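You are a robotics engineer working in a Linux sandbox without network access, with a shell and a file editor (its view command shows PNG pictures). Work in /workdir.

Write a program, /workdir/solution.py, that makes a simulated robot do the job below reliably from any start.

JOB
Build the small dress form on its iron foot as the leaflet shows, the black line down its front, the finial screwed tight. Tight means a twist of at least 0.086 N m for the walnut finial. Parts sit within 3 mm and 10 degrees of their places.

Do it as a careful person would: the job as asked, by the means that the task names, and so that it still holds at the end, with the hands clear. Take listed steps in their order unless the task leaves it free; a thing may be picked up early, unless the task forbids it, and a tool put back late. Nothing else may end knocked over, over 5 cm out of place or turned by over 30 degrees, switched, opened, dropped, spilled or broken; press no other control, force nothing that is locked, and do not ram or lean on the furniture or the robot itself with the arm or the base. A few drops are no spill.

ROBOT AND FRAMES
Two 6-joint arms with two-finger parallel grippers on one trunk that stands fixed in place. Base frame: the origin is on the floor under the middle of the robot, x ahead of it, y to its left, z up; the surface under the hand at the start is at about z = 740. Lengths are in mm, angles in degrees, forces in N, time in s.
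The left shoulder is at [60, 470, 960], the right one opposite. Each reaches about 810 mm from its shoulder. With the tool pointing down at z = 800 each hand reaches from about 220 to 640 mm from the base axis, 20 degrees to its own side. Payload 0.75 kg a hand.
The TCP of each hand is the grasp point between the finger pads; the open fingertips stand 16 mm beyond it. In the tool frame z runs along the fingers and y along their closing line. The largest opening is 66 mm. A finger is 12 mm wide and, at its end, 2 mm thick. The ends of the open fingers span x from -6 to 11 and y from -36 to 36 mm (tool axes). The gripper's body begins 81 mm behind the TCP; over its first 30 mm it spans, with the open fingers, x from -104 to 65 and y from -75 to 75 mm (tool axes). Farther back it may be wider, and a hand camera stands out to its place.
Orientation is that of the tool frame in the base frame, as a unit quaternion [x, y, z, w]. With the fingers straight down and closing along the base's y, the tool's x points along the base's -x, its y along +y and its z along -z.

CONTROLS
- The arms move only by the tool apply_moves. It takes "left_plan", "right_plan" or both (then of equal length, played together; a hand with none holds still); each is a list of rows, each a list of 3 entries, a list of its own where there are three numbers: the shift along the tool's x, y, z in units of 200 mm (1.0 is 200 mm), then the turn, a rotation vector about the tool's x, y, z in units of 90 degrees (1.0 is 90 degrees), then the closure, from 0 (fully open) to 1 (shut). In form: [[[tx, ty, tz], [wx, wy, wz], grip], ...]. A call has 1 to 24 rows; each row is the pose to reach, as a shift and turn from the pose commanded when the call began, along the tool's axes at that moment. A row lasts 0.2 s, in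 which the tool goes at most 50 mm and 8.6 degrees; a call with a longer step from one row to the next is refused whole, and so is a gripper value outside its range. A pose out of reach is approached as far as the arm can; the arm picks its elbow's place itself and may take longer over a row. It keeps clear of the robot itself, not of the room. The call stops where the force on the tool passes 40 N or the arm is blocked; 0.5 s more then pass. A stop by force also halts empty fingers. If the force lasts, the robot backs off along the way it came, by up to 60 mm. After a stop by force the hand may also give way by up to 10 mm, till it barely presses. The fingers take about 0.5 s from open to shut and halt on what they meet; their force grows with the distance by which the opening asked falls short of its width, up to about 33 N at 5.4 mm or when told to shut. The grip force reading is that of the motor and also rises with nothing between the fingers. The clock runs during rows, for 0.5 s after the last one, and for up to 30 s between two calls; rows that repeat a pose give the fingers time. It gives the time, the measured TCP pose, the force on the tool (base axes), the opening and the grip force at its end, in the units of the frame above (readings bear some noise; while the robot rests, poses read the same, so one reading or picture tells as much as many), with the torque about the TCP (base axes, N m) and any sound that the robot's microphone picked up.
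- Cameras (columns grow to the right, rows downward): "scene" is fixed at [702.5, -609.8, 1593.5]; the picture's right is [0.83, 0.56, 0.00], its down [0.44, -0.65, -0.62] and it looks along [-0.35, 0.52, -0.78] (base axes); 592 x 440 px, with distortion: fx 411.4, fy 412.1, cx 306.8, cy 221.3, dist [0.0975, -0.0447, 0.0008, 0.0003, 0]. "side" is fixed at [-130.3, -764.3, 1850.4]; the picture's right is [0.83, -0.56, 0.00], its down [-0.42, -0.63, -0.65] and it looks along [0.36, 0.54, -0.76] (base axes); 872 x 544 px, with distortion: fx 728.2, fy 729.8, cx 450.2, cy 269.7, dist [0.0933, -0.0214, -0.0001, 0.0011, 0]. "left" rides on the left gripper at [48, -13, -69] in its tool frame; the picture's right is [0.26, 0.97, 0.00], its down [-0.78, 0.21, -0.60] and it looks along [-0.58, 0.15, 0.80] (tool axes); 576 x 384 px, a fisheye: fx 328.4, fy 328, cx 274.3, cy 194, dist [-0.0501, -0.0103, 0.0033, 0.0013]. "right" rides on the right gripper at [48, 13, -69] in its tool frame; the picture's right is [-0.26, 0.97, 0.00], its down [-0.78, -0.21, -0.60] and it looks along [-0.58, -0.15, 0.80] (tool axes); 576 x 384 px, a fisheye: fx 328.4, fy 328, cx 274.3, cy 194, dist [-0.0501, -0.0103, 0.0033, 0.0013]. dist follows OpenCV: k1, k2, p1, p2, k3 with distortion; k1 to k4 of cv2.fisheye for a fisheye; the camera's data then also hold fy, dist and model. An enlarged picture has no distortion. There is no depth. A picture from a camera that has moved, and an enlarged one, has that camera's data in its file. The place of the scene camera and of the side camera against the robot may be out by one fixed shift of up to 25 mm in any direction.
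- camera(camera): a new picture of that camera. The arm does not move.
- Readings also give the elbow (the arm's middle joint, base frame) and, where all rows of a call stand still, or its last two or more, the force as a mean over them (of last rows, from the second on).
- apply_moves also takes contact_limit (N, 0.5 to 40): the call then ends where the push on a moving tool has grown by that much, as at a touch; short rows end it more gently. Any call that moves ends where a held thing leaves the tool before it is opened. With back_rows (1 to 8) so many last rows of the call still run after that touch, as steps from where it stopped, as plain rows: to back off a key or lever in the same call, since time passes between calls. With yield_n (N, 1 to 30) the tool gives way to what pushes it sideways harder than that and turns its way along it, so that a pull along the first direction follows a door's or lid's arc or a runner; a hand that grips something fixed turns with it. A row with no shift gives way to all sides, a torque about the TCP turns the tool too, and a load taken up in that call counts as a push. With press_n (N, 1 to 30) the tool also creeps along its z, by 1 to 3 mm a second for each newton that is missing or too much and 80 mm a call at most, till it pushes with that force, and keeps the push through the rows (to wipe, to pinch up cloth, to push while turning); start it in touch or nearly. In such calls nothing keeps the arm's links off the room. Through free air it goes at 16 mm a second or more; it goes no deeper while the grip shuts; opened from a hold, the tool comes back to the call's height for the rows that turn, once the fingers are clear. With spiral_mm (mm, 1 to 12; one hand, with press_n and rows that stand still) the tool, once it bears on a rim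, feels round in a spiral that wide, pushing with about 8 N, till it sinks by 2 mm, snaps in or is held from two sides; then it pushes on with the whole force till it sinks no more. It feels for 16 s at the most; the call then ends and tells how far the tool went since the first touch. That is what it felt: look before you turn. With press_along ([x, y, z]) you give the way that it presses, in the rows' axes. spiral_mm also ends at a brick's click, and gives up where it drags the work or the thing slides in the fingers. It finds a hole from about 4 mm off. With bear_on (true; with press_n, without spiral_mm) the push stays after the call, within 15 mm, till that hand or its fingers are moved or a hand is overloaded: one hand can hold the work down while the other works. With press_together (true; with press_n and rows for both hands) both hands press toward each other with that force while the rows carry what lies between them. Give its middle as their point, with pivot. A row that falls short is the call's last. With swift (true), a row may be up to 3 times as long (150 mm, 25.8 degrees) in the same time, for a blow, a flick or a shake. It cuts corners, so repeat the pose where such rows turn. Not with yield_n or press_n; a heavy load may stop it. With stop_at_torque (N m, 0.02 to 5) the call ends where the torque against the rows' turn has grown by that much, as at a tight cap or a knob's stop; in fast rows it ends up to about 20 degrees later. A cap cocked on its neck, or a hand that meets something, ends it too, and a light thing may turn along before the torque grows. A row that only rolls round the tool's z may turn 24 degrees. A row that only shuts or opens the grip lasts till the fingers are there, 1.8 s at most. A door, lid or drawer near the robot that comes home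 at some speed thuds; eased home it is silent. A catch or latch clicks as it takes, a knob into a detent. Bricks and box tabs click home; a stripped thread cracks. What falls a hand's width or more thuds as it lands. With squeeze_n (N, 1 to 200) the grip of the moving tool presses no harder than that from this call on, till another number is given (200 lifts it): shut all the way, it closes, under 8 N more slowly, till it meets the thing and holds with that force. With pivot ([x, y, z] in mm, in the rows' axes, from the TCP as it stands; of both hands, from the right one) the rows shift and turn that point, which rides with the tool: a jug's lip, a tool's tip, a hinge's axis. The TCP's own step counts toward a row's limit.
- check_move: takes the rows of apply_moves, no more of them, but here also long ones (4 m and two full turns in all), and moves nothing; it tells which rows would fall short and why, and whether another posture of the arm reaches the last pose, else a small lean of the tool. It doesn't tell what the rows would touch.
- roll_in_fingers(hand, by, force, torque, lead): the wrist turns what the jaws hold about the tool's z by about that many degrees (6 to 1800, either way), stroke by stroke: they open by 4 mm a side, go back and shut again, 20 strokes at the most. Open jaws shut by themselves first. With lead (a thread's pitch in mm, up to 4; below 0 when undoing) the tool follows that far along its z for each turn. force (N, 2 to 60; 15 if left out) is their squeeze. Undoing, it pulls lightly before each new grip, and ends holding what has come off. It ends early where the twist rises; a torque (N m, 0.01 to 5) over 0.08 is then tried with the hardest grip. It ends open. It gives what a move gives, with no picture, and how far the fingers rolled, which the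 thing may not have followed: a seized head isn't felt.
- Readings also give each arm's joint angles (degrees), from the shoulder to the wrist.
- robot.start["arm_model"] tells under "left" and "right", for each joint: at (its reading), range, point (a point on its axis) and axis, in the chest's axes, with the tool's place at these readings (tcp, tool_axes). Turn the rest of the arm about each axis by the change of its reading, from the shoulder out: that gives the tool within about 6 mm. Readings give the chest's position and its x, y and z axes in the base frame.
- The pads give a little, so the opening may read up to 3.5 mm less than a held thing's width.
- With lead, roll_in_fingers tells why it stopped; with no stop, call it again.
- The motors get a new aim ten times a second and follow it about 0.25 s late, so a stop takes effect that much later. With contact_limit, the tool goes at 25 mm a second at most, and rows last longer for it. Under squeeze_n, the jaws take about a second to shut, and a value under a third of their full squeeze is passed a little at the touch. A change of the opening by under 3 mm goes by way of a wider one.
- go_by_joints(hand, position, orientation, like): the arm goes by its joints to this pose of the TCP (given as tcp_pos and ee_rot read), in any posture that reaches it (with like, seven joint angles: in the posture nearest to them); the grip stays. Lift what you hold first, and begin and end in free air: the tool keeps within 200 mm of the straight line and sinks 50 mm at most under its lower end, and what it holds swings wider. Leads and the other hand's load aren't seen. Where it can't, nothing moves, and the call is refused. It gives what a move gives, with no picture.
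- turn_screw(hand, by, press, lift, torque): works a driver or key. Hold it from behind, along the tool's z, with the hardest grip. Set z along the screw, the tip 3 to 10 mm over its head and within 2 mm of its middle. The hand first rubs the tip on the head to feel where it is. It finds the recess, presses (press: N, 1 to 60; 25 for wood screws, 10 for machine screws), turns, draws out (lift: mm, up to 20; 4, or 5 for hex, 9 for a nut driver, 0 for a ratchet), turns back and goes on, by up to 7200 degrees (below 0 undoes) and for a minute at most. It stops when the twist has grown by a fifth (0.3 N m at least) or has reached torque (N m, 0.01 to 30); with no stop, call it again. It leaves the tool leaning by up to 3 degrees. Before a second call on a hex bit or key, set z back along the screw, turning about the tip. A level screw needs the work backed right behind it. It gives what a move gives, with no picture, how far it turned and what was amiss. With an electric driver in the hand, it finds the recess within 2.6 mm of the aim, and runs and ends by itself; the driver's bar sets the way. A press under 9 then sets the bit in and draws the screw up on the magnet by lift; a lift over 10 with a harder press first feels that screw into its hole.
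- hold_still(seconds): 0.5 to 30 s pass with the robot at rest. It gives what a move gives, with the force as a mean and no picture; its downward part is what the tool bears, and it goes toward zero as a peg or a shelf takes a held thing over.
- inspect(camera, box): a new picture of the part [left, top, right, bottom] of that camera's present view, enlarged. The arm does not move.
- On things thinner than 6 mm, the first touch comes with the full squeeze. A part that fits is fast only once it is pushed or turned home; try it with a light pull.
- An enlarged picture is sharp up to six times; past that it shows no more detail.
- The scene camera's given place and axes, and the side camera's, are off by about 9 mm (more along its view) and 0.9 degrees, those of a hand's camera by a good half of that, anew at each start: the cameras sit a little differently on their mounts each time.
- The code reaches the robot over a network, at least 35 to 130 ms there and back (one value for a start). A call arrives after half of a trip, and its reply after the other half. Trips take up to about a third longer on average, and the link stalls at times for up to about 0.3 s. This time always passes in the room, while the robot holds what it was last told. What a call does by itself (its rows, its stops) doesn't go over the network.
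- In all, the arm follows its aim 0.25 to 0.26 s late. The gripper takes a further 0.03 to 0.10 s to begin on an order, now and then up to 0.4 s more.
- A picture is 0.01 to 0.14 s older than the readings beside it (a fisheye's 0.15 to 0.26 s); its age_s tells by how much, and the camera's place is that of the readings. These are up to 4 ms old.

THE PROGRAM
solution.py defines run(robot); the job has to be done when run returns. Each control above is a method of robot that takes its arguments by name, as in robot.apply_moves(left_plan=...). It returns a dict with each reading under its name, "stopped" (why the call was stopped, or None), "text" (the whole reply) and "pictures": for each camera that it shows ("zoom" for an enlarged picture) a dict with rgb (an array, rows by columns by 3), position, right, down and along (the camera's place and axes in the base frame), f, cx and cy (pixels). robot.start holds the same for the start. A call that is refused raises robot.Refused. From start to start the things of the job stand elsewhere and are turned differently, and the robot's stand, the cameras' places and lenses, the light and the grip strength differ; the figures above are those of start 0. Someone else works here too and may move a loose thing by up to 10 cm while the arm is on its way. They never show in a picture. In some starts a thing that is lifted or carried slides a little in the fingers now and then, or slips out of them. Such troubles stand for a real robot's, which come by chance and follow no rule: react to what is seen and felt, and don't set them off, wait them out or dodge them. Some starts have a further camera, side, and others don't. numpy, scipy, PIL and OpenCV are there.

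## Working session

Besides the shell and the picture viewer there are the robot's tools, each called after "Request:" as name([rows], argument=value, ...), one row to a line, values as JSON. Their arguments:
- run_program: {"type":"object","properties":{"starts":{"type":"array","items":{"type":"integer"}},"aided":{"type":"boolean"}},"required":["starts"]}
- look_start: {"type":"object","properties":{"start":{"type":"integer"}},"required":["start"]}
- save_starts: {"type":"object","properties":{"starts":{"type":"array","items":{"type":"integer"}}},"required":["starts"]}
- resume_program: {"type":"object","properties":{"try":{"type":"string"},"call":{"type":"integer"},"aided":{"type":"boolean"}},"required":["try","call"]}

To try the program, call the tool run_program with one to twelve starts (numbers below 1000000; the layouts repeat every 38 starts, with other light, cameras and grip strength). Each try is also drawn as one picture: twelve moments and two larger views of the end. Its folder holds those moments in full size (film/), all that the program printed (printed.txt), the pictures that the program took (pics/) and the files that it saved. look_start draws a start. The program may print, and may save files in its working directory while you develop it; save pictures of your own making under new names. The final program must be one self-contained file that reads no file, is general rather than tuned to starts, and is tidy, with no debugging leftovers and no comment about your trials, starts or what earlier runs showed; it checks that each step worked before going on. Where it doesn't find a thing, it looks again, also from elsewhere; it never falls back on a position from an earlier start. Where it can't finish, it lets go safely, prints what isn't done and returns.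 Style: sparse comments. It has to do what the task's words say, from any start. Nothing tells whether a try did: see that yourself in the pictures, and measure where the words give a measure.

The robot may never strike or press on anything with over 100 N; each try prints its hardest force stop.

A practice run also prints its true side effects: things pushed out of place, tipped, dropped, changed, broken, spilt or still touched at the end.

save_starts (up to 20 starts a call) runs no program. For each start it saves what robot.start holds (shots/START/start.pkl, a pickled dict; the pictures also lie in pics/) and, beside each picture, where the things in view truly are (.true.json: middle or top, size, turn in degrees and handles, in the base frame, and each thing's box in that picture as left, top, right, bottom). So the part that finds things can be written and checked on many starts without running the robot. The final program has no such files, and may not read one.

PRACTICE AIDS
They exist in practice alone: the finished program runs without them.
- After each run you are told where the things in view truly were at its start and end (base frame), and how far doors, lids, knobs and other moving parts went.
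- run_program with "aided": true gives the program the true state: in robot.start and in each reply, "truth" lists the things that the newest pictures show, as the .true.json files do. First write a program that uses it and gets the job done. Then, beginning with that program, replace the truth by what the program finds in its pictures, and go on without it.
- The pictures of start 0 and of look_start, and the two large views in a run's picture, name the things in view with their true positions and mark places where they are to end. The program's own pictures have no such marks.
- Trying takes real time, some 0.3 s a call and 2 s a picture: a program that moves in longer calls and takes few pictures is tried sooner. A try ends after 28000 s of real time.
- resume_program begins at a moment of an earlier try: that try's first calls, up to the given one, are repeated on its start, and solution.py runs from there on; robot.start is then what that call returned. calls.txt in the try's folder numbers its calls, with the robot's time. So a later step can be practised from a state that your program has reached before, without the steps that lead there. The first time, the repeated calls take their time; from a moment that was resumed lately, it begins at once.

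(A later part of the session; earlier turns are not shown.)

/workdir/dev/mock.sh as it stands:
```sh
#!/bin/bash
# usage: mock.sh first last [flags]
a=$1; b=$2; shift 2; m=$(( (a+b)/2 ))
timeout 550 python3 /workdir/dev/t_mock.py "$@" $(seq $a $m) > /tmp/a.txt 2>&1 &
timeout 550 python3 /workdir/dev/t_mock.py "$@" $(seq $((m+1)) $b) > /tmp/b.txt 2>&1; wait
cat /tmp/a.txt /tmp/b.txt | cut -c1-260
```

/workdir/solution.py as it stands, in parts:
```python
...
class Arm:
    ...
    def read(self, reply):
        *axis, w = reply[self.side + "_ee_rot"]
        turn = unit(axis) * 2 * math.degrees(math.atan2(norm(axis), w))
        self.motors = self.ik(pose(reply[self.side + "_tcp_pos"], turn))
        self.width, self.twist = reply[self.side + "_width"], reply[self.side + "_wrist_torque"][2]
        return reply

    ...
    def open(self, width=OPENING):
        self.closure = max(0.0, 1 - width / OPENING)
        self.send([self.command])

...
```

```bash
cd /workdir && cat > dev/lint.py <<'EOF'
import ast,collections,re
src=open('/workdir/solution.py').read(); t=ast.parse(src)
words=collections.Counter(re.findall(r'[A-Za-z_]\w*',src))
for n in ast.walk(t):
    if isinstance(n,(ast.FunctionDef,ast.ClassDef)):
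        if words[n.name]<2 and not n.name.startswith('__'): print('unused def',n.name)
    if isinstance(n,ast.FunctionDef):
        st={x.id for x in ast.walk(n) if isinstance(x,ast.Name) and isinstance(x.ctx,ast.Store)}|{a.arg for a in n.args.args}
        ld={x.id for x in ast.walk(n) if isinstance(x,ast.Name) and isinstance(x.ctx,ast.Load)}
        for v in st-ld-{'_','self'}: print('unused var',n.name,v)
for n in t.body:
    if isinstance(n,ast.Assign):
        for x in ast.walk(n):
            if isinstance(x,ast.Name) and isinstance(x.ctx,ast.Store) and words[x.id]<2: print('unused const',x.id)
st={x.attr for x in ast.walk(t) if isinstance(x,ast.Attribute) and isinstance(x.ctx,ast.Store)}
ld={x.attr for x in ast.walk(t) if isinstance(x,ast.Attribute) and isinstance(x.ctx,ast.Load)}
print('attrs',st-ld)
EOF
python3 dev/lint.py; dev/mock.sh 0 19 | grep -i "built\|error\|Traceback" | cut -c1-120
```

```text
unused var edges_from eye
attrs set()
0 built 13 True t 649 
1 built 13 True t 684 
2 built 13 True t 733 
3 built 13 True t 714 
4 built 13 True t 727 the ring has shifted in the fingers
5 built 13 True t 766 
6 built 13 True t 673 
7 built 13 True t 764 
8 built 13 True t 726 the column has shifted in the fingers
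9 built 13 True t 740 the neck has shifted in the fingers
10 built 13 True t 672 
11 built 13 True t 728 
12 built 13 True t 742 
13 built 13 True t 679 
14 built 13 True t 684 
15 built 13 True t 714 
16 built 13 True t 727 
17 built 13 True t 739 
18 built 13 True t 744 
19 built 13 True t 731 
```

```bash
cd /workdir && cp solution.py dev/final_a.py && md5sum solution.py
```

```text
9ad181a34aee0553c7b2dde12a6c4cf5  solution.py
```

Request:
run_program(starts=[20,21,22,23,24,25,26,27,28,29], aided=false)

```text
start 20: the program ran to its end; ended at 690 s after 442 calls; force stops 0; side effects: none; picture: runs/026_start20/film.png
truly, at the start (base frame, mm): black iron foot middle [522.0, -10.0, 763.0], turned -90.0 degrees; walnut column middle [527.0, 306.0, 781.0], turned -21.0 degrees; walnut hem plate middle [610.0, 190.0, 760.0], turned 38.0 degrees; linen hem section middle [364.0, -320.0, 765.0], turned -90.0 degrees; linen hip section middle [464.0, 180.0, 765.0], turned -90.0 degrees; linen belly section middle [567.0, -261.0, 765.0], turned -143.0 degrees; linen waist section middle [410.0, 376.0, 765.0], turned 45.0 degrees; linen rib section middle [462.0, -413.0, 763.0], turned -165.0 degrees; linen bust section middle [364.0, 127.0, 765.0], turned 22.0 degrees; linen shoulder section middle [452.0, -152.0, 765.0], turned -4.0 degrees; linen neck middle [647.0, -99.0, 760.0], turned 118.0 degrees; silver neck ring middle [633.0, -19.0, 751.0], turned 12.0 degrees; walnut finial middle [333.0, 33.0, 761.0], turned -25.0 degrees; dress form work board middle [462.0, -10.0, 744.0], turned -90.0 degrees
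truly, at the end (base frame, mm): black iron foot middle [427.0, -206.0, 763.0], turned -92.0 degrees; walnut column middle [427.0, -206.0, 801.0], turned -93.0 degrees; walnut hem plate middle [429.0, -206.0, 835.0], turned -92.0 degrees; linen hem section middle [430.0, -206.0, 853.0], turned -92.0 degrees; linen hip section middle [430.0, -206.0, 877.0], turned -92.0 degrees; linen belly section middle [429.0, -205.0, 901.0], turned -92.0 degrees; linen waist section middle [428.0, -205.0, 925.0], turned -92.0 degrees; linen rib section middle [424.0, -205.0, 949.0], turned -92.0 degrees; linen bust section middle [423.0, -205.0, 973.0], turned -92.0 degrees; linen shoulder section middle [426.0, -205.0, 997.0], turned -92.0 degrees; linen neck middle [428.0, -205.0, 1024.0], turned -92.0 degrees; silver neck ring middle [634.0, -19.0, 751.0], turned 12.0 degrees; walnut finial middle [333.0, 33.0, 761.0], turned -25.0 degrees
Setback: no arm can bring the ring within reach.
Setback: no arm can bring the ring within reach.
Setback: no arm can bring the ring within reach.
Setback: no arm can bring the ring within reach.
Setback: no arm can bring the ring within reach.
Setback: no arm can bring the ring within reach.
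Setback: no arm can bring the ring within reach.
Setback: no arm can bring the ring within reach.
Setback: no arm can bring the ring within reach.
Setback: no arm can bring the ring within reach.
Setback: no arm can bring the ring within reach.
Setback: no arm can bring the ring within reach.
Setback: no arm can bring the ring within reach.
Not done: the ring is not on, the finial is not on (no arm can bring the ring within reach).

start 21: the program ran to its end; ended at 859 s after 592 calls; force stops 0; side effects: none; picture: runs/026_start21/film.png
truly, at the start (base frame, mm): black iron foot middle [522.0, -10.0, 763.0], turned -90.0 degrees; walnut column middle [391.0, 28.0, 781.0], turned 91.0 degrees; walnut hem plate middle [589.0, 305.0, 760.0], turned 96.0 degrees; linen hem section middle [412.0, -287.0, 765.0], turned -22.0 degrees; linen hip section middle [463.0, 347.0, 765.0], turned 16.0 degrees; linen belly section middle [529.0, -136.0, 765.0], turned 90.0 degrees; linen waist section middle [371.0, 350.0, 765.0], turned 106.0 degrees; linen rib section middle [484.0, -397.0, 765.0], turned -51.0 degrees; linen bust section middle [379.0, 133.0, 765.0], turned 93.0 degrees; linen shoulder section middle [362.0, -121.0, 765.0], turned 176.0 degrees; linen neck middle [642.0, -90.0, 760.0], turned 48.0 degrees; silver neck ring middle [620.0, -155.0, 754.0], turned 165.0 degrees; walnut finial middle [347.0, 40.0, 761.0], turned -90.0 degrees; dress form work board middle [462.0, -10.0, 744.0], turned -90.0 degrees
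truly, at the end (base frame, mm): black iron foot middle [427.0, 208.0, 763.0], turned -89.0 degrees; walnut column middle [427.0, 208.0, 801.0], turned -92.0 degrees; walnut hem plate middle [429.0, 208.0, 835.0], turned -91.0 degrees; linen hem section middle [430.0, 208.0, 853.0], turned -92.0 degrees; linen hip section middle [429.0, 208.0, 877.0], turned -92.0 degrees; linen belly section middle [428.0, 208.0, 901.0], turned -91.0 degrees; linen waist section middle [426.0, 208.0, 925.0], turned -90.0 degrees; linen rib section middle [424.0, 208.0, 949.0], turned -89.0 degrees; linen bust section middle [422.0, 208.0, 973.0], turned -88.0 degrees; linen shoulder section middle [425.0, 208.0, 997.0], turned -86.0 degrees; linen neck middle [427.0, 209.0, 1024.0], turned -86.0 degrees; silver neck ring middle [427.0, 208.0, 1029.0], turned -165.0 degrees; walnut finial middle [427.0, 209.0, 1047.0], turned -86.0 degrees
Setback: the waist is not where it was.
Setback: the waist is not to be seen.
The dress form is built and its finial is tight.

start 22: the program ran to its end; ended at 790 s after 515 calls; force stops 0; side effects: none; picture: runs/026_start22/film.png
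truly, at the start (base frame, mm): black iron foot middle [539.0, 3.0, 763.0], turned 93.0 degrees; walnut column middle [555.0, 130.0, 781.0], turned 57.0 degrees; walnut hem plate middle [544.0, 360.0, 760.0], turned 78.0 degrees; linen hem section middle [350.0, -259.0, 765.0], turned -79.0 degrees; linen hip section middle [396.0, 384.0, 764.0], turned -166.0 degrees; linen belly section middle [521.0, -212.0, 765.0], turned -65.0 degrees; linen waist section middle [327.0, 116.0, 765.0], turned -123.0 degrees; linen rib section middle [447.0, -355.0, 765.0], turned -103.0 degrees; linen bust section middle [442.0, 175.0, 765.0], turned -94.0 degrees; linen shoulder section middle [605.0, -115.0, 765.0], turned -170.0 degrees; linen neck middle [332.0, -110.0, 769.0], turned -75.0 degrees; silver neck ring middle [309.0, -22.0, 754.0], turned 138.0 degrees; walnut finial middle [441.0, 21.0, 761.0], turned 37.0 degrees; dress form work board middle [471.0, -14.0, 744.0], turned -91.0 degrees
truly, at the end (base frame, mm): black iron foot middle [458.0, 264.0, 763.0], turned 95.0 degrees; walnut column middle [458.0, 264.0, 801.0], turned 97.0 degrees; walnut hem plate middle [457.0, 264.0, 835.0], turned 97.0 degrees; linen hem section middle [456.0, 264.0, 853.0], turned 95.0 degrees; linen hip section middle [457.0, 263.0, 877.0], turned 95.0 degrees; linen belly section middle [458.0, 263.0, 901.0], turned 95.0 degrees; linen waist section middle [460.0, 263.0, 925.0], turned 95.0 degrees; linen rib section middle [462.0, 264.0, 949.0], turned 96.0 degrees; linen bust section middle [463.0, 264.0, 973.0], turned 97.0 degrees; linen shoulder section middle [460.0, 264.0, 997.0], turned 95.0 degrees; linen neck middle [458.0, 264.0, 1024.0], turned 96.0 degrees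; silver neck ring middle [458.0, 264.0, 1029.0], turned 165.0 degrees; walnut finial middle [458.0, 264.0, 1047.0], turned 38.0 degrees
Setback: the hip is not where it was.
The dress form is built and its finial is tight.

start 23: the program ran to its end; ended at 867 s after 570 calls; force stops 0; side effects: none; picture: runs/026_start23/film.png
truly, at the start (base frame, mm): black iron foot middle [520.0, -101.0, 763.0], turned -137.0 degrees; walnut column middle [484.0, 163.0, 781.0], turned -6.0 degrees; walnut hem plate middle [391.0, 297.0, 757.0], turned -93.0 degrees; linen hem section middle [329.0, -467.0, 765.0], turned -128.0 degrees; linen hip section middle [501.0, 57.0, 765.0], turned 133.0 degrees; linen belly section middle [513.0, -355.0, 765.0], turned 125.0 degrees; linen waist section middle [548.0, 180.0, 765.0], turned 14.0 degrees; linen rib section middle [375.0, -238.0, 765.0], turned -55.0 degrees; linen bust section middle [295.0, 181.0, 765.0], turned -17.0 degrees; linen shoulder section middle [414.0, -355.0, 765.0], turned 93.0 degrees; linen neck middle [352.0, -130.0, 769.0], turned 40.0 degrees; silver neck ring middle [325.0, 9.0, 754.0], turned -43.0 degrees; walnut finial middle [268.0, -61.0, 761.0], turned -46.0 degrees; dress form work board middle [412.0, -110.0, 744.0], turned -91.0 degrees
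truly, at the end (base frame, mm): black iron foot middle [435.0, -227.0, 763.0], turned -136.0 degrees; walnut column middle [435.0, -227.0, 801.0], turned -136.0 degrees; walnut hem plate middle [436.0, -229.0, 835.0], turned -135.0 degrees; linen hem section middle [437.0, -229.0, 853.0], turned -137.0 degrees; linen hip section middle [437.0, -229.0, 877.0], turned -137.0 degrees; linen belly section middle [436.0, -229.0, 901.0], turned -136.0 degrees; linen waist section middle [435.0, -227.0, 925.0], turned -135.0 degrees; linen rib section middle [433.0, -225.0, 949.0], turned -134.0 degrees; linen bust section middle [432.0, -224.0, 973.0], turned -134.0 degrees; linen shoulder section middle [435.0, -226.0, 997.0], turned -134.0 degrees; linen neck middle [436.0, -228.0, 1024.0], turned -134.0 degrees; silver neck ring middle [435.0, -227.0, 1029.0], turned -85.0 degrees; walnut finial middle [436.0, -228.0, 1047.0], turned -96.0 degrees
Setback: the ring has shifted in the fingers.
The dress form is built and its finial is tight.

start 24: the program ran to its end; ended at 790 s after 525 calls; force stops 0; side effects: none; picture: runs/026_start24/film.png
truly, at the start (base frame, mm): black iron foot middle [514.0, -139.0, 763.0], turned 109.0 degrees; walnut column middle [590.0, 163.0, 781.0], turned 139.0 degrees; walnut hem plate middle [564.0, 83.0, 760.0], turned 108.0 degrees; linen hem section middle [369.0, -407.0, 765.0], turned -83.0 degrees; linen hip section middle [369.0, 173.0, 765.0], turned 28.0 degrees; linen belly section middle [568.0, -498.0, 765.0], turned -125.0 degrees; linen waist section middle [468.0, 189.0, 765.0], turned -117.0 degrees; linen rib section middle [344.0, -281.0, 765.0], turned -50.0 degrees; linen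 bust section middle [396.0, -37.0, 765.0], turned 92.0 degrees; linen shoulder section middle [323.0, -531.0, 765.0], turned -64.0 degrees; linen neck middle [401.0, -196.0, 769.0], turned -135.0 degrees; silver neck ring middle [634.0, -157.0, 752.0], turned -153.0 degrees; walnut finial middle [383.0, -110.0, 761.0], turned 111.0 degrees; dress form work board middle [465.0, -157.0, 744.0], turned -90.0 degrees
truly, at the end (base frame, mm): black iron foot middle [469.0, -312.0, 763.0], turned 111.0 degrees; walnut column middle [469.0, -313.0, 801.0], turned 111.0 degrees; walnut hem plate middle [467.0, -313.0, 835.0], turned 111.0 degrees; linen hem section middle [467.0, -313.0, 853.0], turned 110.0 degrees; linen hip section middle [467.0, -313.0, 877.0], turned 110.0 degrees; linen belly section middle [468.0, -313.0, 901.0], turned 112.0 degrees; linen waist section middle [470.0, -312.0, 925.0], turned 112.0 degrees; linen rib section middle [473.0, -311.0, 949.0], turned 112.0 degrees; linen bust section middle [474.0, -311.0, 973.0], turned 113.0 degrees; linen shoulder section middle [471.0, -312.0, 997.0], turned 112.0 degrees; linen neck middle [470.0, -312.0, 1024.0], turned 112.0 degrees; silver neck ring middle [470.0, -312.0, 1029.0], turned 145.0 degrees; walnut finial middle [470.0, -312.0, 1047.0], turned 67.0 degrees
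The dress form is built and its finial is tight.

start 25: the program ran to its end; ended at 771 s after 521 calls; force stops 0; side effects: none; picture: runs/026_start25/film.png
truly, at the start (base frame, mm): black iron foot middle [472.0, 40.0, 763.0], turned -90.0 degrees; walnut column middle [488.0, 185.0, 781.0], turned -59.0 degrees; walnut hem plate middle [564.0, 271.0, 760.0], turned 133.0 degrees; linen hem section middle [336.0, -266.0, 765.0], turned 83.0 degrees; linen hip section middle [414.0, 230.0, 765.0], turned -90.0 degrees; linen belly section middle [487.0, -313.0, 765.0], turned -107.0 degrees; linen waist section middle [343.0, 423.0, 765.0], turned -35.0 degrees; linen rib section middle [286.0, -109.0, 765.0], turned -44.0 degrees; linen bust section middle [317.0, 170.0, 765.0], turned -51.0 degrees; linen shoulder section middle [405.0, -131.0, 765.0], turned -59.0 degrees; linen neck middle [494.0, -112.0, 769.0], turned 2.0 degrees; silver neck ring middle [292.0, 46.0, 754.0], turned -124.0 degrees; walnut finial middle [369.0, 75.0, 761.0], turned 89.0 degrees; dress form work board middle [412.0, 40.0, 744.0], turned -90.0 degrees
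truly, at the end (base frame, mm): black iron foot middle [441.0, 237.0, 763.0], turned -89.0 degrees; walnut column middle [441.0, 236.0, 801.0], turned -89.0 degrees; walnut hem plate middle [443.0, 236.0, 835.0], turned -86.0 degrees; linen hem section middle [443.0, 236.0, 853.0], turned -87.0 degrees; linen hip section middle [443.0, 236.0, 877.0], turned -89.0 degrees; linen belly section middle [442.0, 237.0, 901.0], turned -89.0 degrees; linen waist section middle [441.0, 237.0, 925.0], turned -89.0 degrees; linen rib section middle [438.0, 237.0, 949.0], turned -89.0 degrees; linen bust section middle [437.0, 237.0, 973.0], turned -88.0 degrees; linen shoulder section middle [440.0, 237.0, 997.0], turned -90.0 degrees; linen neck middle [442.0, 238.0, 1024.0], turned -89.0 degrees; silver neck ring middle [442.0, 238.0, 1029.0], turned -98.0 degrees; walnut finial middle [442.0, 238.0, 1047.0], turned 89.0 degrees
Setback: the bust has shifted in the fingers.
The dress form is built and its finial is tight.

start 26: the program ran to its end; ended at 786 s after 535 calls; force stops 0; side effects: none; picture: runs/026_start26/film.png
truly, at the start (base frame, mm): black iron foot middle [570.0, 100.0, 763.0], turned -179.0 degrees; walnut column middle [426.0, 377.0, 781.0], turned -135.0 degrees; walnut hem plate middle [561.0, 353.0, 760.0], turned 9.0 degrees; linen hem section middle [325.0, -233.0, 765.0], turned 127.0 degrees; linen hip section middle [366.0, 488.0, 765.0], turned 5.0 degrees; linen belly section middle [536.0, -231.0, 765.0], turned -17.0 degrees; linen waist section middle [342.0, 154.0, 765.0], turned 158.0 degrees; linen rib section middle [585.0, -29.0, 765.0], turned 139.0 degrees; linen bust section middle [323.0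, 7.0, 765.0], turned -150.0 degrees; linen shoulder section middle [476.0, -28.0, 765.0], turned 70.0 degrees; linen neck middle [368.0, -109.0, 769.0], turned 71.0 degrees; silver neck ring middle [457.0, -192.0, 754.0], turned 49.0 degrees; walnut finial middle [423.0, 161.0, 761.0], turned -4.0 degrees; dress form work board middle [459.0, 100.0, 744.0], turned -90.0 degrees
truly, at the end (base frame, mm): black iron foot middle [444.0, 233.0, 763.0], turned -179.0 degrees; walnut column middle [445.0, 233.0, 801.0], turned -179.0 degrees; walnut hem plate middle [445.0, 232.0, 835.0], turned -178.0 degrees; linen hem section middle [445.0, 231.0, 853.0], turned -180.0 degrees; linen hip section middle [445.0, 231.0, 877.0], turned 180.0 degrees; linen belly section middle [445.0, 232.0, 901.0], turned -179.0 degrees; linen waist section middle [445.0, 234.0, 925.0], turned 179.0 degrees; linen rib section middle [445.0, 237.0, 949.0], turned -180.0 degrees; linen bust section middle [444.0, 238.0, 973.0], turned -179.0 degrees; linen shoulder section middle [445.0, 235.0, 997.0], turned -180.0 degrees; linen neck middle [444.0, 234.0, 1024.0], turned -180.0 degrees; silver neck ring middle [444.0, 234.0, 1029.0], turned 79.0 degrees; walnut finial middle [444.0, 234.0, 1047.0], turned -41.0 degrees
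The dress form is built and its finial is tight.

start 27: the program ran to its end; ended at 770 s after 554 calls; force stops 0; side effects: none; picture: runs/026_start27/film.png
truly, at the start (base frame, mm): black iron foot middle [578.0, 100.0, 763.0], turned -113.0 degrees; walnut column middle [332.0, 274.0, 781.0], turned -99.0 degrees; walnut hem plate middle [603.0, 380.0, 760.0], turned -1.0 degrees; linen hem section middle [486.0, -315.0, 763.0], turned -133.0 degrees; linen hip section middle [464.0, 280.0, 765.0], turned -90.0 degrees; linen belly section middle [376.0, 41.0, 765.0], turned -86.0 degrees; linen waist section middle [395.0, 366.0, 765.0], turned 5.0 degrees; linen rib section middle [334.0, -135.0, 765.0], turned 1.0 degrees; linen bust section middle [367.0, 446.0, 765.0], turned 171.0 degrees; linen shoulder section middle [481.0, -66.0, 765.0], turned 99.0 degrees; linen neck middle [621.0, -29.0, 769.0], turned 69.0 degrees; silver neck ring middle [379.0, -308.0, 751.0], turned 90.0 degrees; walnut finial middle [414.0, 127.0, 761.0], turned -148.0 degrees; dress form work board middle [462.0, 90.0, 744.0], turned -90.0 degrees
truly, at the end (base frame, mm): black iron foot middle [443.0, 245.0, 763.0], turned -114.0 degrees; walnut column middle [443.0, 245.0, 801.0], turned -114.0 degrees; walnut hem plate middle [444.0, 244.0, 835.0], turned -115.0 degrees; linen hem section middle [445.0, 244.0, 853.0], turned -115.0 degrees; linen hip section middle [445.0, 244.0, 877.0], turned -115.0 degrees; linen belly section middle [444.0, 244.0, 901.0], turned -115.0 degrees; linen waist section middle [443.0, 244.0, 925.0], turned -115.0 degrees; linen rib section middle [440.0, 245.0, 949.0], turned -115.0 degrees; linen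 bust section middle [439.0, 246.0, 973.0], turned -115.0 degrees; linen shoulder section middle [442.0, 245.0, 997.0], turned -115.0 degrees; linen neck middle [443.0, 244.0, 1024.0], turned -115.0 degrees; silver neck ring middle [443.0, 245.0, 1029.0], turned 174.0 degrees; walnut finial middle [676.0, 84.0, 753.0], turned -80.0 degrees
Setback: the finial is not between the fingers.
Setback: the finial is not between the fingers.
Setback: the fingers missed the finial.
Setback: the fingers missed the finial.
Setback: the fingers missed the finial.
Setback: the fingers missed the finial.
Setback: the fingers missed the finial.
Setback: the fingers missed the finial.
Setback: the fingers missed the finial.
Setback: the fingers missed the finial.
Setback: the fingers missed the finial.
Setback: the fingers missed the finial.
Setback: the fingers missed the finial.
Not done: the finial is not tight (the fingers missed the finial).

start 28: the program ran to its end; ended at 799 s after 543 calls; force stops 0; side effects: none; picture: runs/026_start28/film.png
truly, at the start (base frame, mm): black iron foot middle [522.0, -10.0, 763.0], turned -90.0 degrees; walnut column middle [590.0, 240.0, 781.0], turned 144.0 degrees; walnut hem plate middle [512.0, 379.0, 760.0], turned 40.0 degrees; linen hem section middle [552.0, -346.0, 765.0], turned -169.0 degrees; linen hip section middle [408.0, 313.0, 765.0], turned 90.0 degrees; linen belly section middle [347.0, -105.0, 765.0], turned 149.0 degrees; linen waist section middle [546.0, 127.0, 765.0], turned -86.0 degrees; linen rib section middle [419.0, -190.0, 765.0], turned -176.0 degrees; linen bust section middle [390.0, 209.0, 765.0], turned 99.0 degrees; linen shoulder section middle [550.0, -147.0, 765.0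], turned 54.0 degrees; linen neck middle [533.0, -264.0, 769.0], turned -50.0 degrees; silver neck ring middle [321.0, 95.0, 754.0], turned 157.0 degrees; walnut finial middle [313.0, 25.0, 761.0], turned -66.0 degrees; dress form work board middle [462.0, -10.0, 744.0], turned -90.0 degrees
truly, at the end (base frame, mm): black iron foot middle [404.0, 190.0, 763.0], turned -89.0 degrees; walnut column middle [404.0, 190.0, 801.0], turned -89.0 degrees; walnut hem plate middle [406.0, 190.0, 835.0], turned -85.0 degrees; linen hem section middle [407.0, 190.0, 853.0], turned -86.0 degrees; linen hip section middle [407.0, 190.0, 877.0], turned -88.0 degrees; linen belly section middle [406.0, 190.0, 901.0], turned -88.0 degrees; linen waist section middle [404.0, 190.0, 925.0], turned -88.0 degrees; linen rib section middle [401.0, 190.0, 949.0], turned -88.0 degrees; linen bust section middle [400.0, 191.0, 973.0], turned -89.0 degrees; linen shoulder section middle [403.0, 191.0, 997.0], turned -90.0 degrees; linen neck middle [405.0, 191.0, 1024.0], turned -90.0 degrees; silver neck ring middle [405.0, 192.0, 1029.0], turned 137.0 degrees; walnut finial middle [405.0, 191.0, 1047.0], turned -61.0 degrees
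The dress form is built and its finial is tight.

start 29: the program ran to its end; ended at 886 s after 572 calls; force stops 0; side effects: none; picture: runs/026_start29/film.png
truly, at the start (base frame, mm): black iron foot middle [560.0, -133.0, 763.0], turned -4.0 degrees; walnut column middle [341.0, 302.0, 754.0], turned -3.0 degrees; walnut hem plate middle [566.0, 204.0, 760.0], turned -92.0 degrees; linen hem section middle [464.0, -526.0, 764.0], turned 51.0 degrees; linen hip section middle [466.0, 102.0, 765.0], turned -47.0 degrees; linen belly section middle [588.0, -348.0, 765.0], turned 48.0 degrees; linen waist section middle [409.0, 253.0, 765.0], turned -63.0 degrees; linen rib section middle [310.0, -242.0, 765.0], turned 64.0 degrees; linen bust section middle [338.0, 94.0, 765.0], turned -110.0 degrees; linen shoulder section middle [433.0, -292.0, 765.0], turned 156.0 degrees; linen neck middle [341.0, -317.0, 769.0], turned 171.0 degrees; silver neck ring middle [346.0, -390.0, 754.0], turned -6.0 degrees; walnut finial middle [362.0, -76.0, 761.0], turned -26.0 degrees; dress form work board middle [455.0, -129.0, 744.0], turned -93.0 degrees
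truly, at the end (base frame, mm): black iron foot middle [432.0, -230.0, 763.0], turned -4.0 degrees; walnut column middle [432.0, -230.0, 801.0], turned -3.0 degrees; walnut hem plate middle [432.0, -228.0, 835.0], turned -3.0 degrees; linen hem section middle [432.0, -228.0, 853.0], turned -4.0 degrees; linen hip section middle [432.0, -228.0, 877.0], turned -2.0 degrees; linen belly section middle [432.0, -229.0, 901.0], turned -1.0 degrees; linen waist section middle [432.0, -231.0, 925.0], turned -1.0 degrees; linen rib section middle [433.0, -234.0, 949.0], turned 0.0 degrees; linen bust section middle [433.0, -235.0, 973.0], turned 0.0 degrees; linen shoulder section middle [433.0, -232.0, 997.0], turned -1.0 degrees; linen neck middle [433.0, -231.0, 1024.0], turned -1.0 degrees; silver neck ring middle [433.0, -231.0, 1029.0], turned 0.0 degrees; walnut finial middle [433.0, -231.0, 1047.0], turned -73.0 degrees
Setback: the ring lies differently.
The dress form is built and its finial is tight.
```

View /workdir/runs/026_start27/film.png

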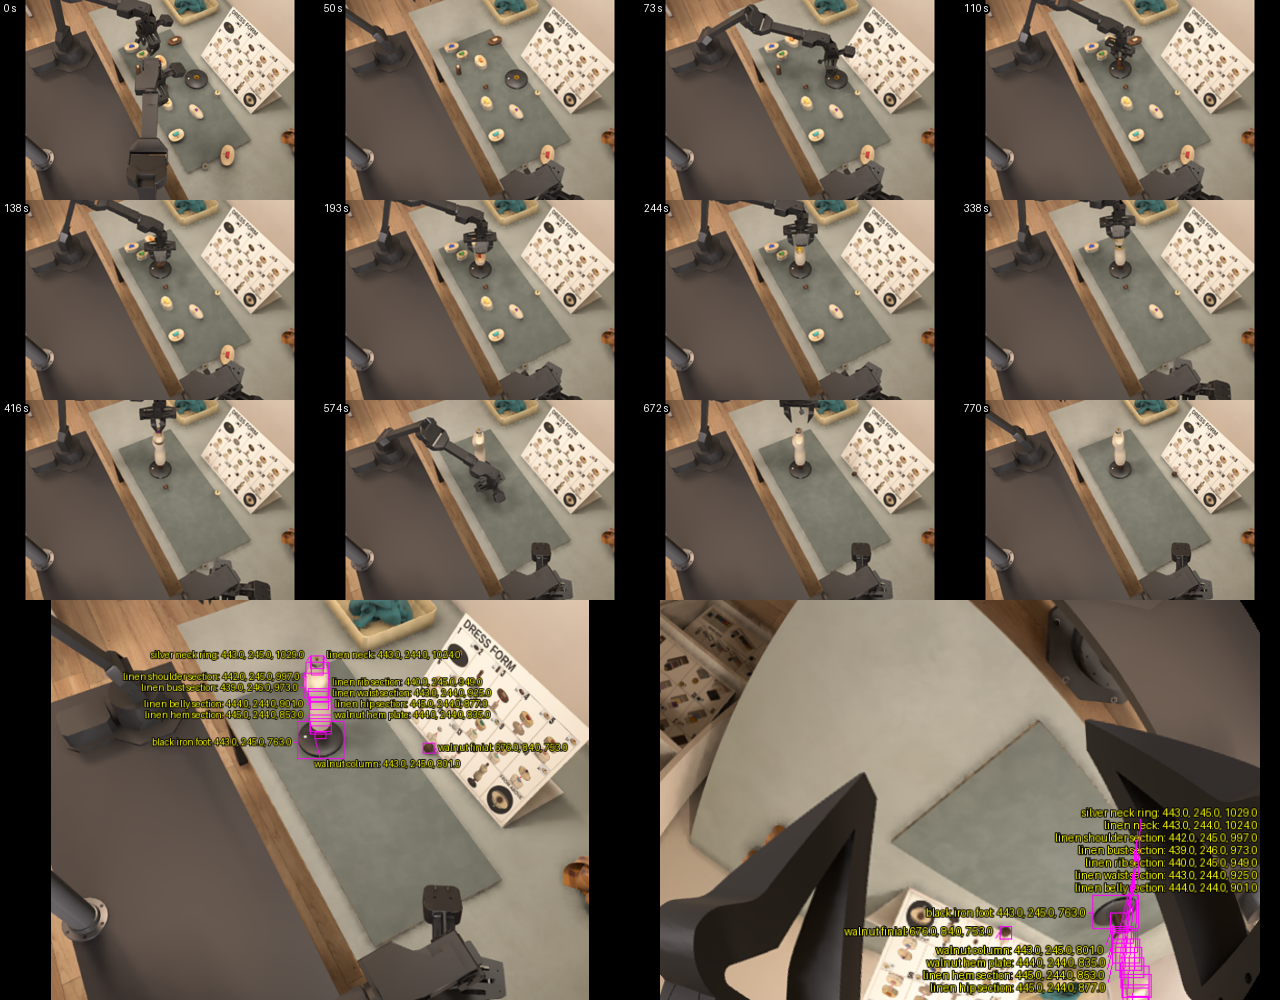

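```bash
cd /workdir/runs/026_start27 && ls; ls pics | tail -45 | tr '\n' ' '; sed -n '440,500p' calls.txt | cut -c1-200
```

```text
calls.txt
film
film.png
pics
printed.txt
solution.py
487_zoom.png 490_zoom.json 490_zoom.png 494_zoom.json 494_zoom.png 501_zoom.json 501_zoom.png 504_zoom.json 504_zoom.png 512_zoom.json 512_zoom.png 515_zoom.json 515_zoom.png 524_zoom.json 524_zoom.png 527_zoom.json 527_zoom.png 534_zoom.json 534_zoom.png 537_zoom.json 537_zoom.png 544_zoom.json 544_zoom.png 547_zoom.json 547_zoom.png 555_zoom.json 555_zoom.png 558_zoom.json 558_zoom.png 565_zoom.json 565_zoom.png 568_zoom.json 568_zoom.png 575_zoom.json 575_zoom.png 578_zoom.json 578_zoom.png 585_zoom.json 585_zoom.png 589_zoom.json 589_zoom.png 596_zoom.json 596_zoom.png 599_zoom.json 599_zoom.png 440 629.9 s inspect
441 631.1 s apply_moves
442 634.3 s apply_moves
443 634.3 s inspect
444 635.4 s apply_moves
445 636.8 s apply_moves
446 636.8 s inspect
447 639.0 s apply_moves
448 639.8 s apply_moves
449 640.7 s apply_moves
450 641.7 s apply_moves
451 643.2 s apply_moves
452 646.2 s apply_moves
453 646.2 s inspect
454 647.3 s apply_moves
455 648.9 s apply_moves
456 648.9 s inspect
457 650.9 s apply_moves
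458 651.9 s apply_moves
459 652.6 s apply_moves
460 653.6 s apply_moves
461 654.5 s apply_moves
462 656.1 s apply_moves
463 659.3 s apply_moves
464 659.3 s inspect
465 660.3 s apply_moves
466 661.8 s apply_moves
467 661.9 s inspect
468 664.1 s apply_moves
469 665.0 s apply_moves
470 665.8 s apply_moves
471 666.8 s apply_moves
472 667.7 s apply_moves
473 669.2 s apply_moves
474 672.4 s apply_moves
475 672.5 s inspect
476 673.6 s apply_moves
477 674.9 s apply_moves
478 675.0 s inspect
479 677.2 s apply_moves
480 678.0 s apply_moves
481 679.0 s apply_moves
482 680.0 s apply_moves
483 681.5 s apply_moves
484 684.7 s apply_moves
485 684.8 s inspect
486 685.8 s apply_moves
487 687.1 s apply_moves
488 687.1 s inspect
489 689.4 s apply_moves
490 690.1 s apply_moves
491 691.1 s apply_moves
492 691.8 s apply_moves
493 693.4 s apply_moves
494 696.5 s apply_moves
495 696.6 s inspect
496 697.7 s apply_moves
497 699.0 s apply_moves
498 699.0 s inspect
499 701.3 s apply_moves
500 702.0 s apply_moves
```

```bash
cd /workdir/runs/026_start27 && sed -n '392,442p' calls.txt | cut -c1-200 | tr '\n' ';'; echo; ls pics/*.png | tail -40 | tr '\n' ' '; cat /workdir/dev/mont.py; python3 /workdir/dev/mont.py 4 400 330 $(ls pics/*zoom.png | tail -36 | head -16)
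```

```text
392 566.3 s apply_moves;393 569.6 s apply_moves;394 569.7 s inspect;395 570.9 s apply_moves;396 572.2 s apply_moves;397 573.2 s apply_moves;398 574.1 s apply_moves;399 575.6 s apply_moves;400 576.5 s apply_moves;401 578.1 s apply_moves;402 578.1 s inspect;403 579.6 s apply_moves;404 581.0 s apply_moves;405 582.8 s apply_moves;406 584.1 s apply_moves;407 585.0 s apply_moves;408 586.8 s apply_moves;409 586.9 s inspect;410 588.0 s apply_moves;411 589.6 s apply_moves;412 590.5 s apply_moves;413 591.5 s apply_moves;414 595.3 s apply_moves;415 596.6 s apply_moves;416 596.7 s inspect;417 596.9 s inspect;418 598.1 s apply_moves;419 598.8 s apply_moves;420 601.1 s apply_moves;421 604.5 s apply_moves;422 607.9 s apply_moves;423 610.2 s apply_moves;424 610.2 s inspect;425 610.3 s inspect;426 612.7 s apply_moves;427 613.5 s apply_moves;428 615.2 s apply_moves;429 616.2 s apply_moves;430 617.7 s apply_moves;431 619.3 s apply_moves;432 620.8 s apply_moves;433 620.9 s inspect;434 622.0 s apply_moves;435 623.6 s apply_moves;436 627.4 s apply_moves;437 627.4 s inspect;438 628.5 s apply_moves;439 629.9 s apply_moves;440 629.9 s inspect;441 631.1 s apply_moves;442 634.3 s apply_moves;
pics/388_zoom.png pics/391_zoom.png pics/399_zoom.png pics/408_zoom.png pics/415_zoom.png pics/424_zoom.png pics/428_zoom.png pics/436_zoom.png pics/439_zoom.png pics/448_zoom.png pics/455_zoom.png pics/462_zoom.png pics/463_zoom.png pics/471_zoom.png pics/472_zoom.png pics/480_zoom.png pics/484_zoom.png pics/487_zoom.png pics/490_zoom.png pics/494_zoom.png pics/501_zoom.png pics/504_zoom.png pics/512_zoom.png pics/515_zoom.png pics/524_zoom.png pics/527_zoom.png pics/534_zoom.png pics/537_zoom.png pics/544_zoom.png pics/547_zoom.png pics/555_zoom.png pics/558_zoom.png pics/565_zoom.png pics/568_zoom.png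 pics/575_zoom.png pics/578_zoom.png pics/585_zoom.png pics/589_zoom.png pics/596_zoom.png pics/599_zoom.png import sys
from PIL import Image, ImageDraw
def mont(files,out,cols=3,w=576,h=400):
    rows=(len(files)+cols-1)//cols
    W=Image.new('RGB',(w*cols,h*rows))
    for i,f in enumerate(files):
        im=Image.open(f).convert('RGB') if isinstance(f,str) else Image.fromarray(f)
        s=min(w/im.width,h/im.height)
        if abs(s-1)>0.01: im=im.resize((int(im.width*s),int(im.height*s)),Image.LANCZOS)
        ImageDraw.Draw(im).text((3,3),f.split('/')[-1] if isinstance(f,str) else str(i),fill=(255,0,255))
        W.paste(im,((i%cols)*w,(i//cols)*h))
    W.save(out)
if __name__=='__main__':
    cols,w,h=map(int,sys.argv[1:4])
    mont(sys.argv[4:],'/tmp/m.png',cols,w,h)
```

View /tmp/m.png

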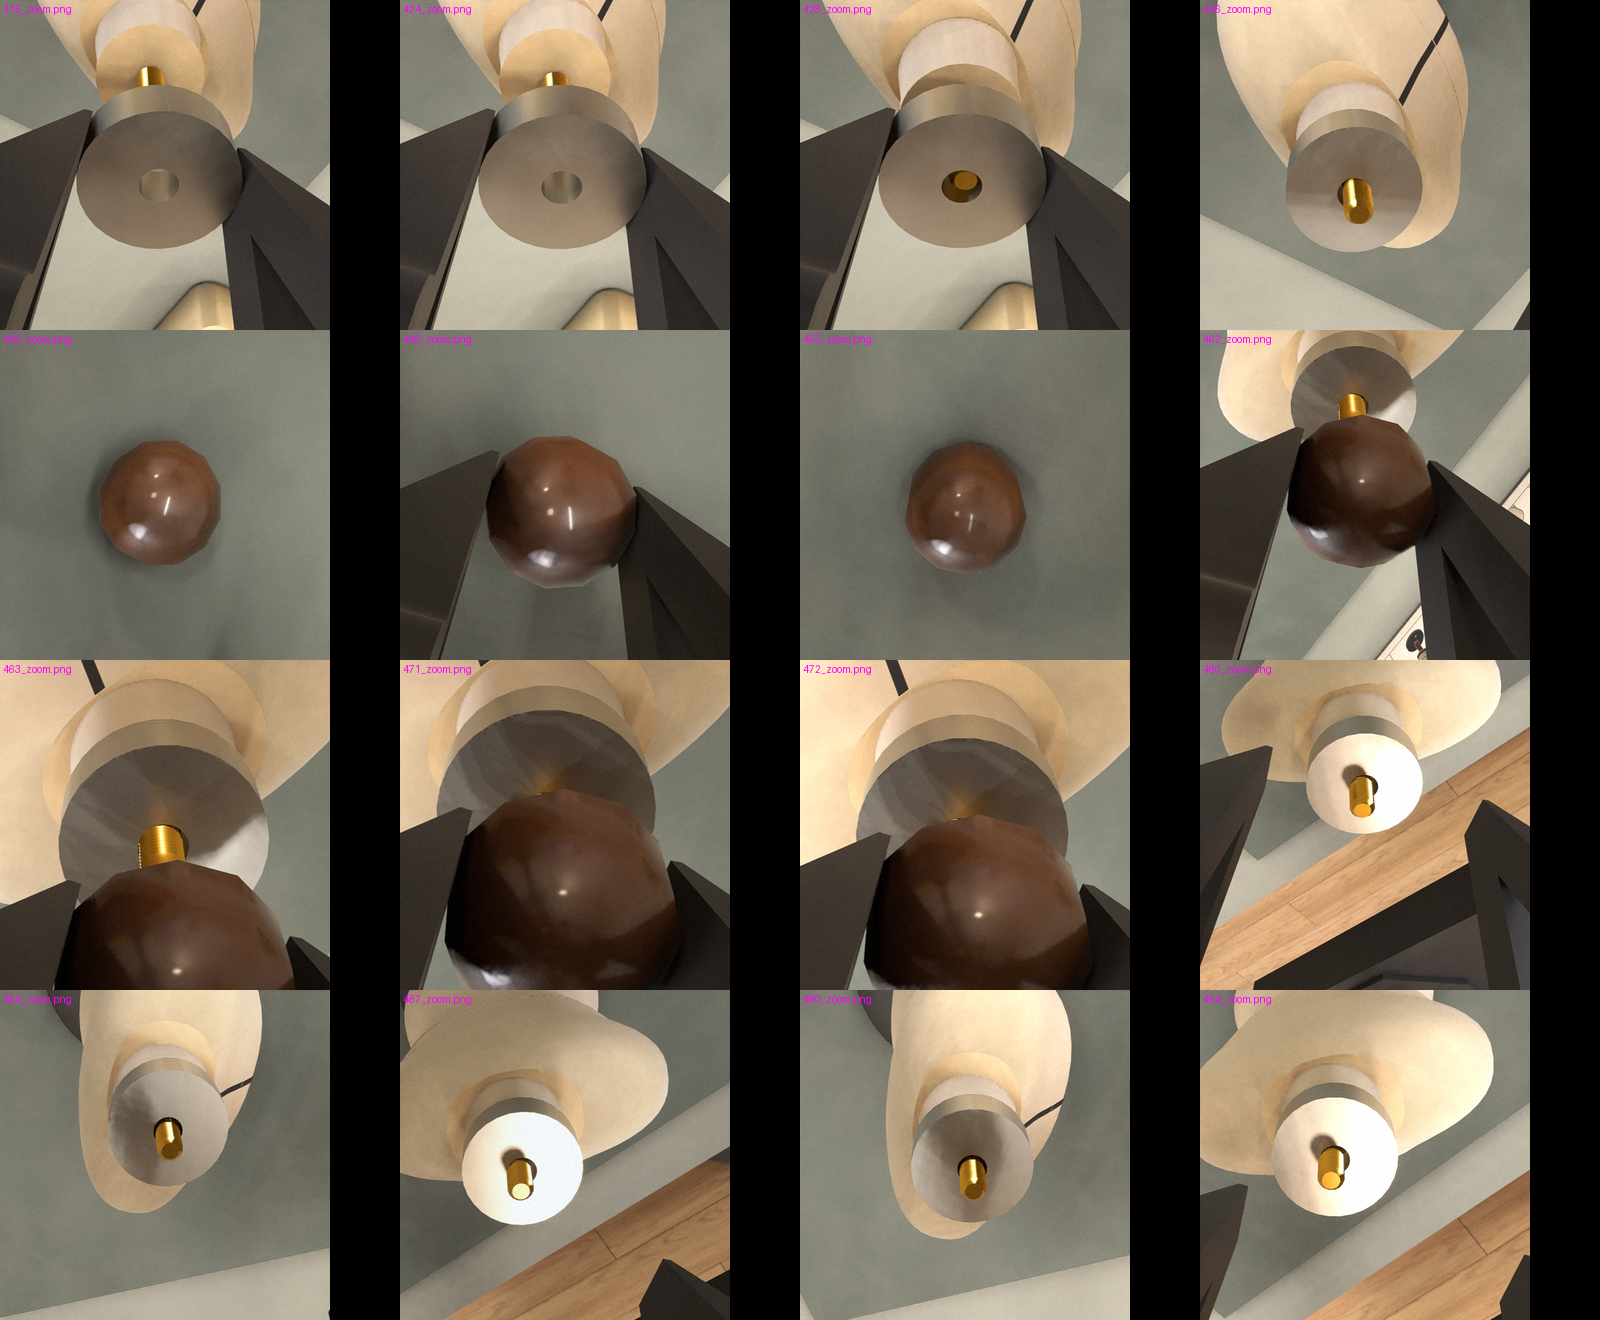

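```bash
cd /workdir && cat dev/hooks.py dev/x7.py dev/ed.py; ls dev; python3 dev/mont.py 3 420 330 $(ls runs/026_start20/pics/*zoom.png | tail -2) $(ls runs/026_start20/film/*.png | tail -1)
```

```text
# ---------------------------------------------------------------- DEV HOOKS
import os, pickle, time, traceback
np.set_printoptions(precision=1, suppress=True, linewidth=220)
DEV = dict(t=0.0, calls=0, n=0, watch=False, log=None, t0=time.time(), wall=3000, sim=1500, moves=[])


class Halt(BaseException):
    pass


def _fmt(v):
    return "%.1f" % v if isinstance(v, (float, np.floating)) else str(v)


def trace(*a):
    if DEV["log"] is None:
        DEV["log"] = open("log.txt", "w")
    print("%6.1f c%d" % (DEV["t"], DEV["calls"]), *map(_fmt, a), file=DEV["log"], flush=True)


def save(tag, im):
    os.makedirs("v", exist_ok=True)
    DEV["n"] += 1
    cv2.imwrite("v/%03d_%s.jpg" % (DEV["n"], tag), im[..., ::-1], [1, 92])
    return DEV["n"]


def watch(job, tag):
    if DEV["watch"]:
        v = job.fixed[0].take(job.seat()[:3, 3] + UP * 10, 70)
        trace("watch", save("w_%s_%s" % (job.kit[min(job.built, 12)].name, tag), v.rgb))


def _over(view, items):
    im = np.ascontiguousarray(view.rgb).copy()
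    for part, T, col in items:
        p, px, _ = view.outline(part, T, 260)
        for x, y in np.round(px[view.clear(p)]).astype(int):
            im[y, x] = col
    return im


class Spy:
    def __init__(self, robot):
        self._r, self.start, self.Refused = robot, robot.start, robot.Refused

    def __getattr__(self, name):
        f = getattr(self._r, name)

        def call(**k):
            if DEV["calls"] <= 1:
                DEV["t0"] = time.time()
            if time.time() - DEV["t0"] > DEV["wall"] or DEV["t"] > DEV["sim"] or os.path.exists("/workdir/STOP"):
                raise Halt()
            r = f(**k)
            DEV["calls"] += 1
            DEV["t"] = r.get("time", DEV["t"])
            DEV["last"] = r
            if r.get("stopped"):
                trace("STOPPED", name, r["stopped"])
            for line in r["text"].splitlines():
                if "sound" in line.lower() or "heard" in line.lower():
                    trace("SOUND", line)
            return r
        return call


def _wrap(cls, name, after=None, before=None):
    f = getattr(cls, name)

    def g(self, *a, **k):
        if before:
            before(self, *a, **k)
        r = f(self, *a, **k)
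        if after:
            after(self, r, *a, **k)
        return r
    setattr(cls, name, g)


def _looked(job, r, camera, part, T, *a, **k):
    view, fit = r
    if view is None:
        return trace("look", part.name, "NO VIEW")
    n = save(part.name, _over(view, [(part, fit.pose, (0, 255, 255))] if fit else [(part, T, (255, 0, 255))]))
    if not fit or fit.quality < SURE or DEV.get("keep"):
        pickle.dump(dict(rgb=view.rgb, f=view.f, centre=view.centre, pose=view.pose, T=T, name=part.name, args=(a[:2], {}),
                         fingers=[b[1] for b in view.blockers], poses=[p.pose for p in job.kit]), open("v/%03d.pkl" % n, "wb"))
    trace("look", n, camera.name, part.name, *(("q%.2f s%.2f" % (fit.quality, fit.share), *gap(T, fit.pose)) if fit else ("NONE",)))


def _surveyed(job, r):
    for a in job.arms:
        trace("cal", a.side, a.offset, a.camera.error, job.bench.table)
    for p in job.kit + [job.bench.board, job.bench.leaflet]:
        trace(" ", p.name, *((p.pose[:3, 3], yaw_of(p.pose), tilt_of(p.pose)) if p.pose is not None else ("MISSING",)))


def _grip(g):
    return "grip(z%.0f y%.0f l%.0f o%.0f)" % (g.point[2], bearing(g.pose[:3, 1]) - 90, g.lean, g.opening)


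_wrap(View, "__init__", lambda s, r, picture, *a: setattr(s, "rgb", picture["rgb"]))
_wrap(Job, "look_at", _looked)
_wrap(Job, "survey", _surveyed)
_wrap(Job, "close_on", lambda s, r, arm, part, grip: trace("closed w", arm.width, *gap(part.pose @ grip.pose, arm.tool)),
      lambda s, arm, part, grip: trace("== TAKE", part.name, arm.side, _grip(grip), part.pose[:3, 3]))
_wrap(Job, "put", None, lambda s, arm, T: trace("put", T[:3, 3], tilt_of(T)))
_wrap(Planner, "choose_site", lambda s, r: trace("site", s.builder.side, s.site[:3, 3], s.dock))
_wrap(Arm, "send", lambda s, r, *a, **k: DEV["moves"].append(dict(c=DEV["calls"], side=s.side, command=s.command, motors=s.motors, aim=s.aim - s.offset, trend=s.trend, sag=s.sag, n=len(a[0]), load=s.load and s.load.name, force=r[s.side + "_wrist_force"], torque=r[s.side + "_wrist_torque"], who=[f.name for f in traceback.extract_stack()[-9:] if f.name not in ("g", "<lambda>")])))
_wrap(Job, "hunt", lambda s, r, parts, near=None: parts and trace("hunted", [(p.name, p.pose is not None and (p.pose[:3, 3], round(tilt_of(p.pose)))) for p in parts]))


def _scanned(bench, hits, view, parts, beyond=60, tumbled=False):
    if beyond > 60 and DEV.setdefault("scans", 0) < 30:
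        DEV["scans"] += 1
        n = save("scan", _over(view, [(p, f.pose, (0, 255, 255)) for p, f in hits]))
        pickle.dump(dict(rgb=view.rgb, f=view.f, centre=view.centre, pose=view.pose, names=[p.name for p in parts],
                         fingers=[b[1] for b in view.blockers], poses=[p.pose for p in bench.kit], board=bench.board.pose,
                         leaflet=bench.leaflet.pose, table=bench.table), open("v/%03d.pkl" % n, "wb"))
        trace("scan", n, view.camera.name, *["%s q%.2f t%d %s;" % (p.name, f.quality, tilt_of(f.pose), f.pose[:3, 3].round()) for p, f in hits])


_wrap(Bench, "scan", _scanned)


class _Pickler(pickle.Pickler):
    def persistent_id(self, o):
        if isinstance(o, Spy):
            return "robot"
        return o.__name__ if isinstance(o, type) and globals().get(o.__name__) is o else None


def checkpoint(job, tag):
    os.makedirs("state", exist_ok=True)
    cams = job.fixed + [a.camera for a in job.arms]
    for c in cams:
        c.lens = dict(c.lens, rgb=np.zeros(c.lens["rgb"].shape[:2] + (0,)))
    _Pickler(open("state/%04d_%s.pkl" % (DEV["calls"], tag), "wb")).dump(job)


def restore(path, robot):
    u = pickle.Unpickler(open(path, "rb"))
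    u.persistent_load = lambda name: robot if name == "robot" else globals()[name]
    return u.load()


_run = run


def run(robot):
    try:
        pickle.dump(robot.start, open("start.pkl", "wb"))
        DEV.get("main", _run)(Spy(robot))
    except Halt:
        trace("HALT")
    except Exception:
        trace(traceback.format_exc())
    pickle.dump(DEV["moves"], open("moves.pkl", "wb"))
    trace("END cpu %.0f wall %.0f" % (time.process_time(), time.time() - DEV["t0"]))


def _truth(job, tag):
    seen = {}
    for name in ("scene", job.plan.builder.side):
        t = job.robot.camera(camera=name).get("truth", [])
        t = t["things"] if isinstance(t, dict) and "things" in t else t
        if isinstance(t, dict):
            t = [x for v in t.values() for x in (v["things"] if isinstance(v, dict) else v)]
        for thing in t:
            seen[thing["name"]] = thing
    out = {}
    for p in job.kit:
        n = [k for k in seen if k.replace(" section", "").endswith(p.name)]
        if n:
            out[p.name] = seen[n[0]]["centre"][:2] + [seen[n[0]].get("yaw")]
    trace("TRUTH", tag, dict(out, axis=job.axis[:2].round(1).tolist(), top=job.kit[0].pose[:2, 3].round(1).tolist()))


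_wrap(Job, "screw", lambda s, r, arm: _truth(s, "end"), lambda s, arm: _truth(s, "before"))
_wrap(Job, "straighten", None, lambda s, arm, drag: _truth(s, "wound"))
def sub(f,*pairs):
    s=open(f).read()
    for a,b in pairs:
        assert s.count(a)==1,(f,a,s.count(a)); s=s.replace(a,b)
    open(f,'w').write(s)
def cut(f,a,b,new):
    s=open(f).read(); i=s.index(a); j=s.index(b,i) if b else len(s); open(f,'w').write(s[:i]+new+s[j:])
a_geom.py
base0.py
build.py
common.py
drift.py
e1.py
e2.py
e3.py
ed.py
final_a.py
hooks.py
kin.py
lg.sh
lib.py
lint.py
mock.sh
mont.py
mounts013.pkl
mv.py
mv2.py
sf.pkl
shapefit.py
slips.py
stats.sh
t_cover.py
t_look.py
t_mock.py
t_plan.py
t_scan.py
t_survey.py
t_tips.py
t_tips2.py
t_tips3.py
truths.py
w.py
x1.py
x2.py
x3.py
x4.py
x5.py
x6.py
x7.py
```

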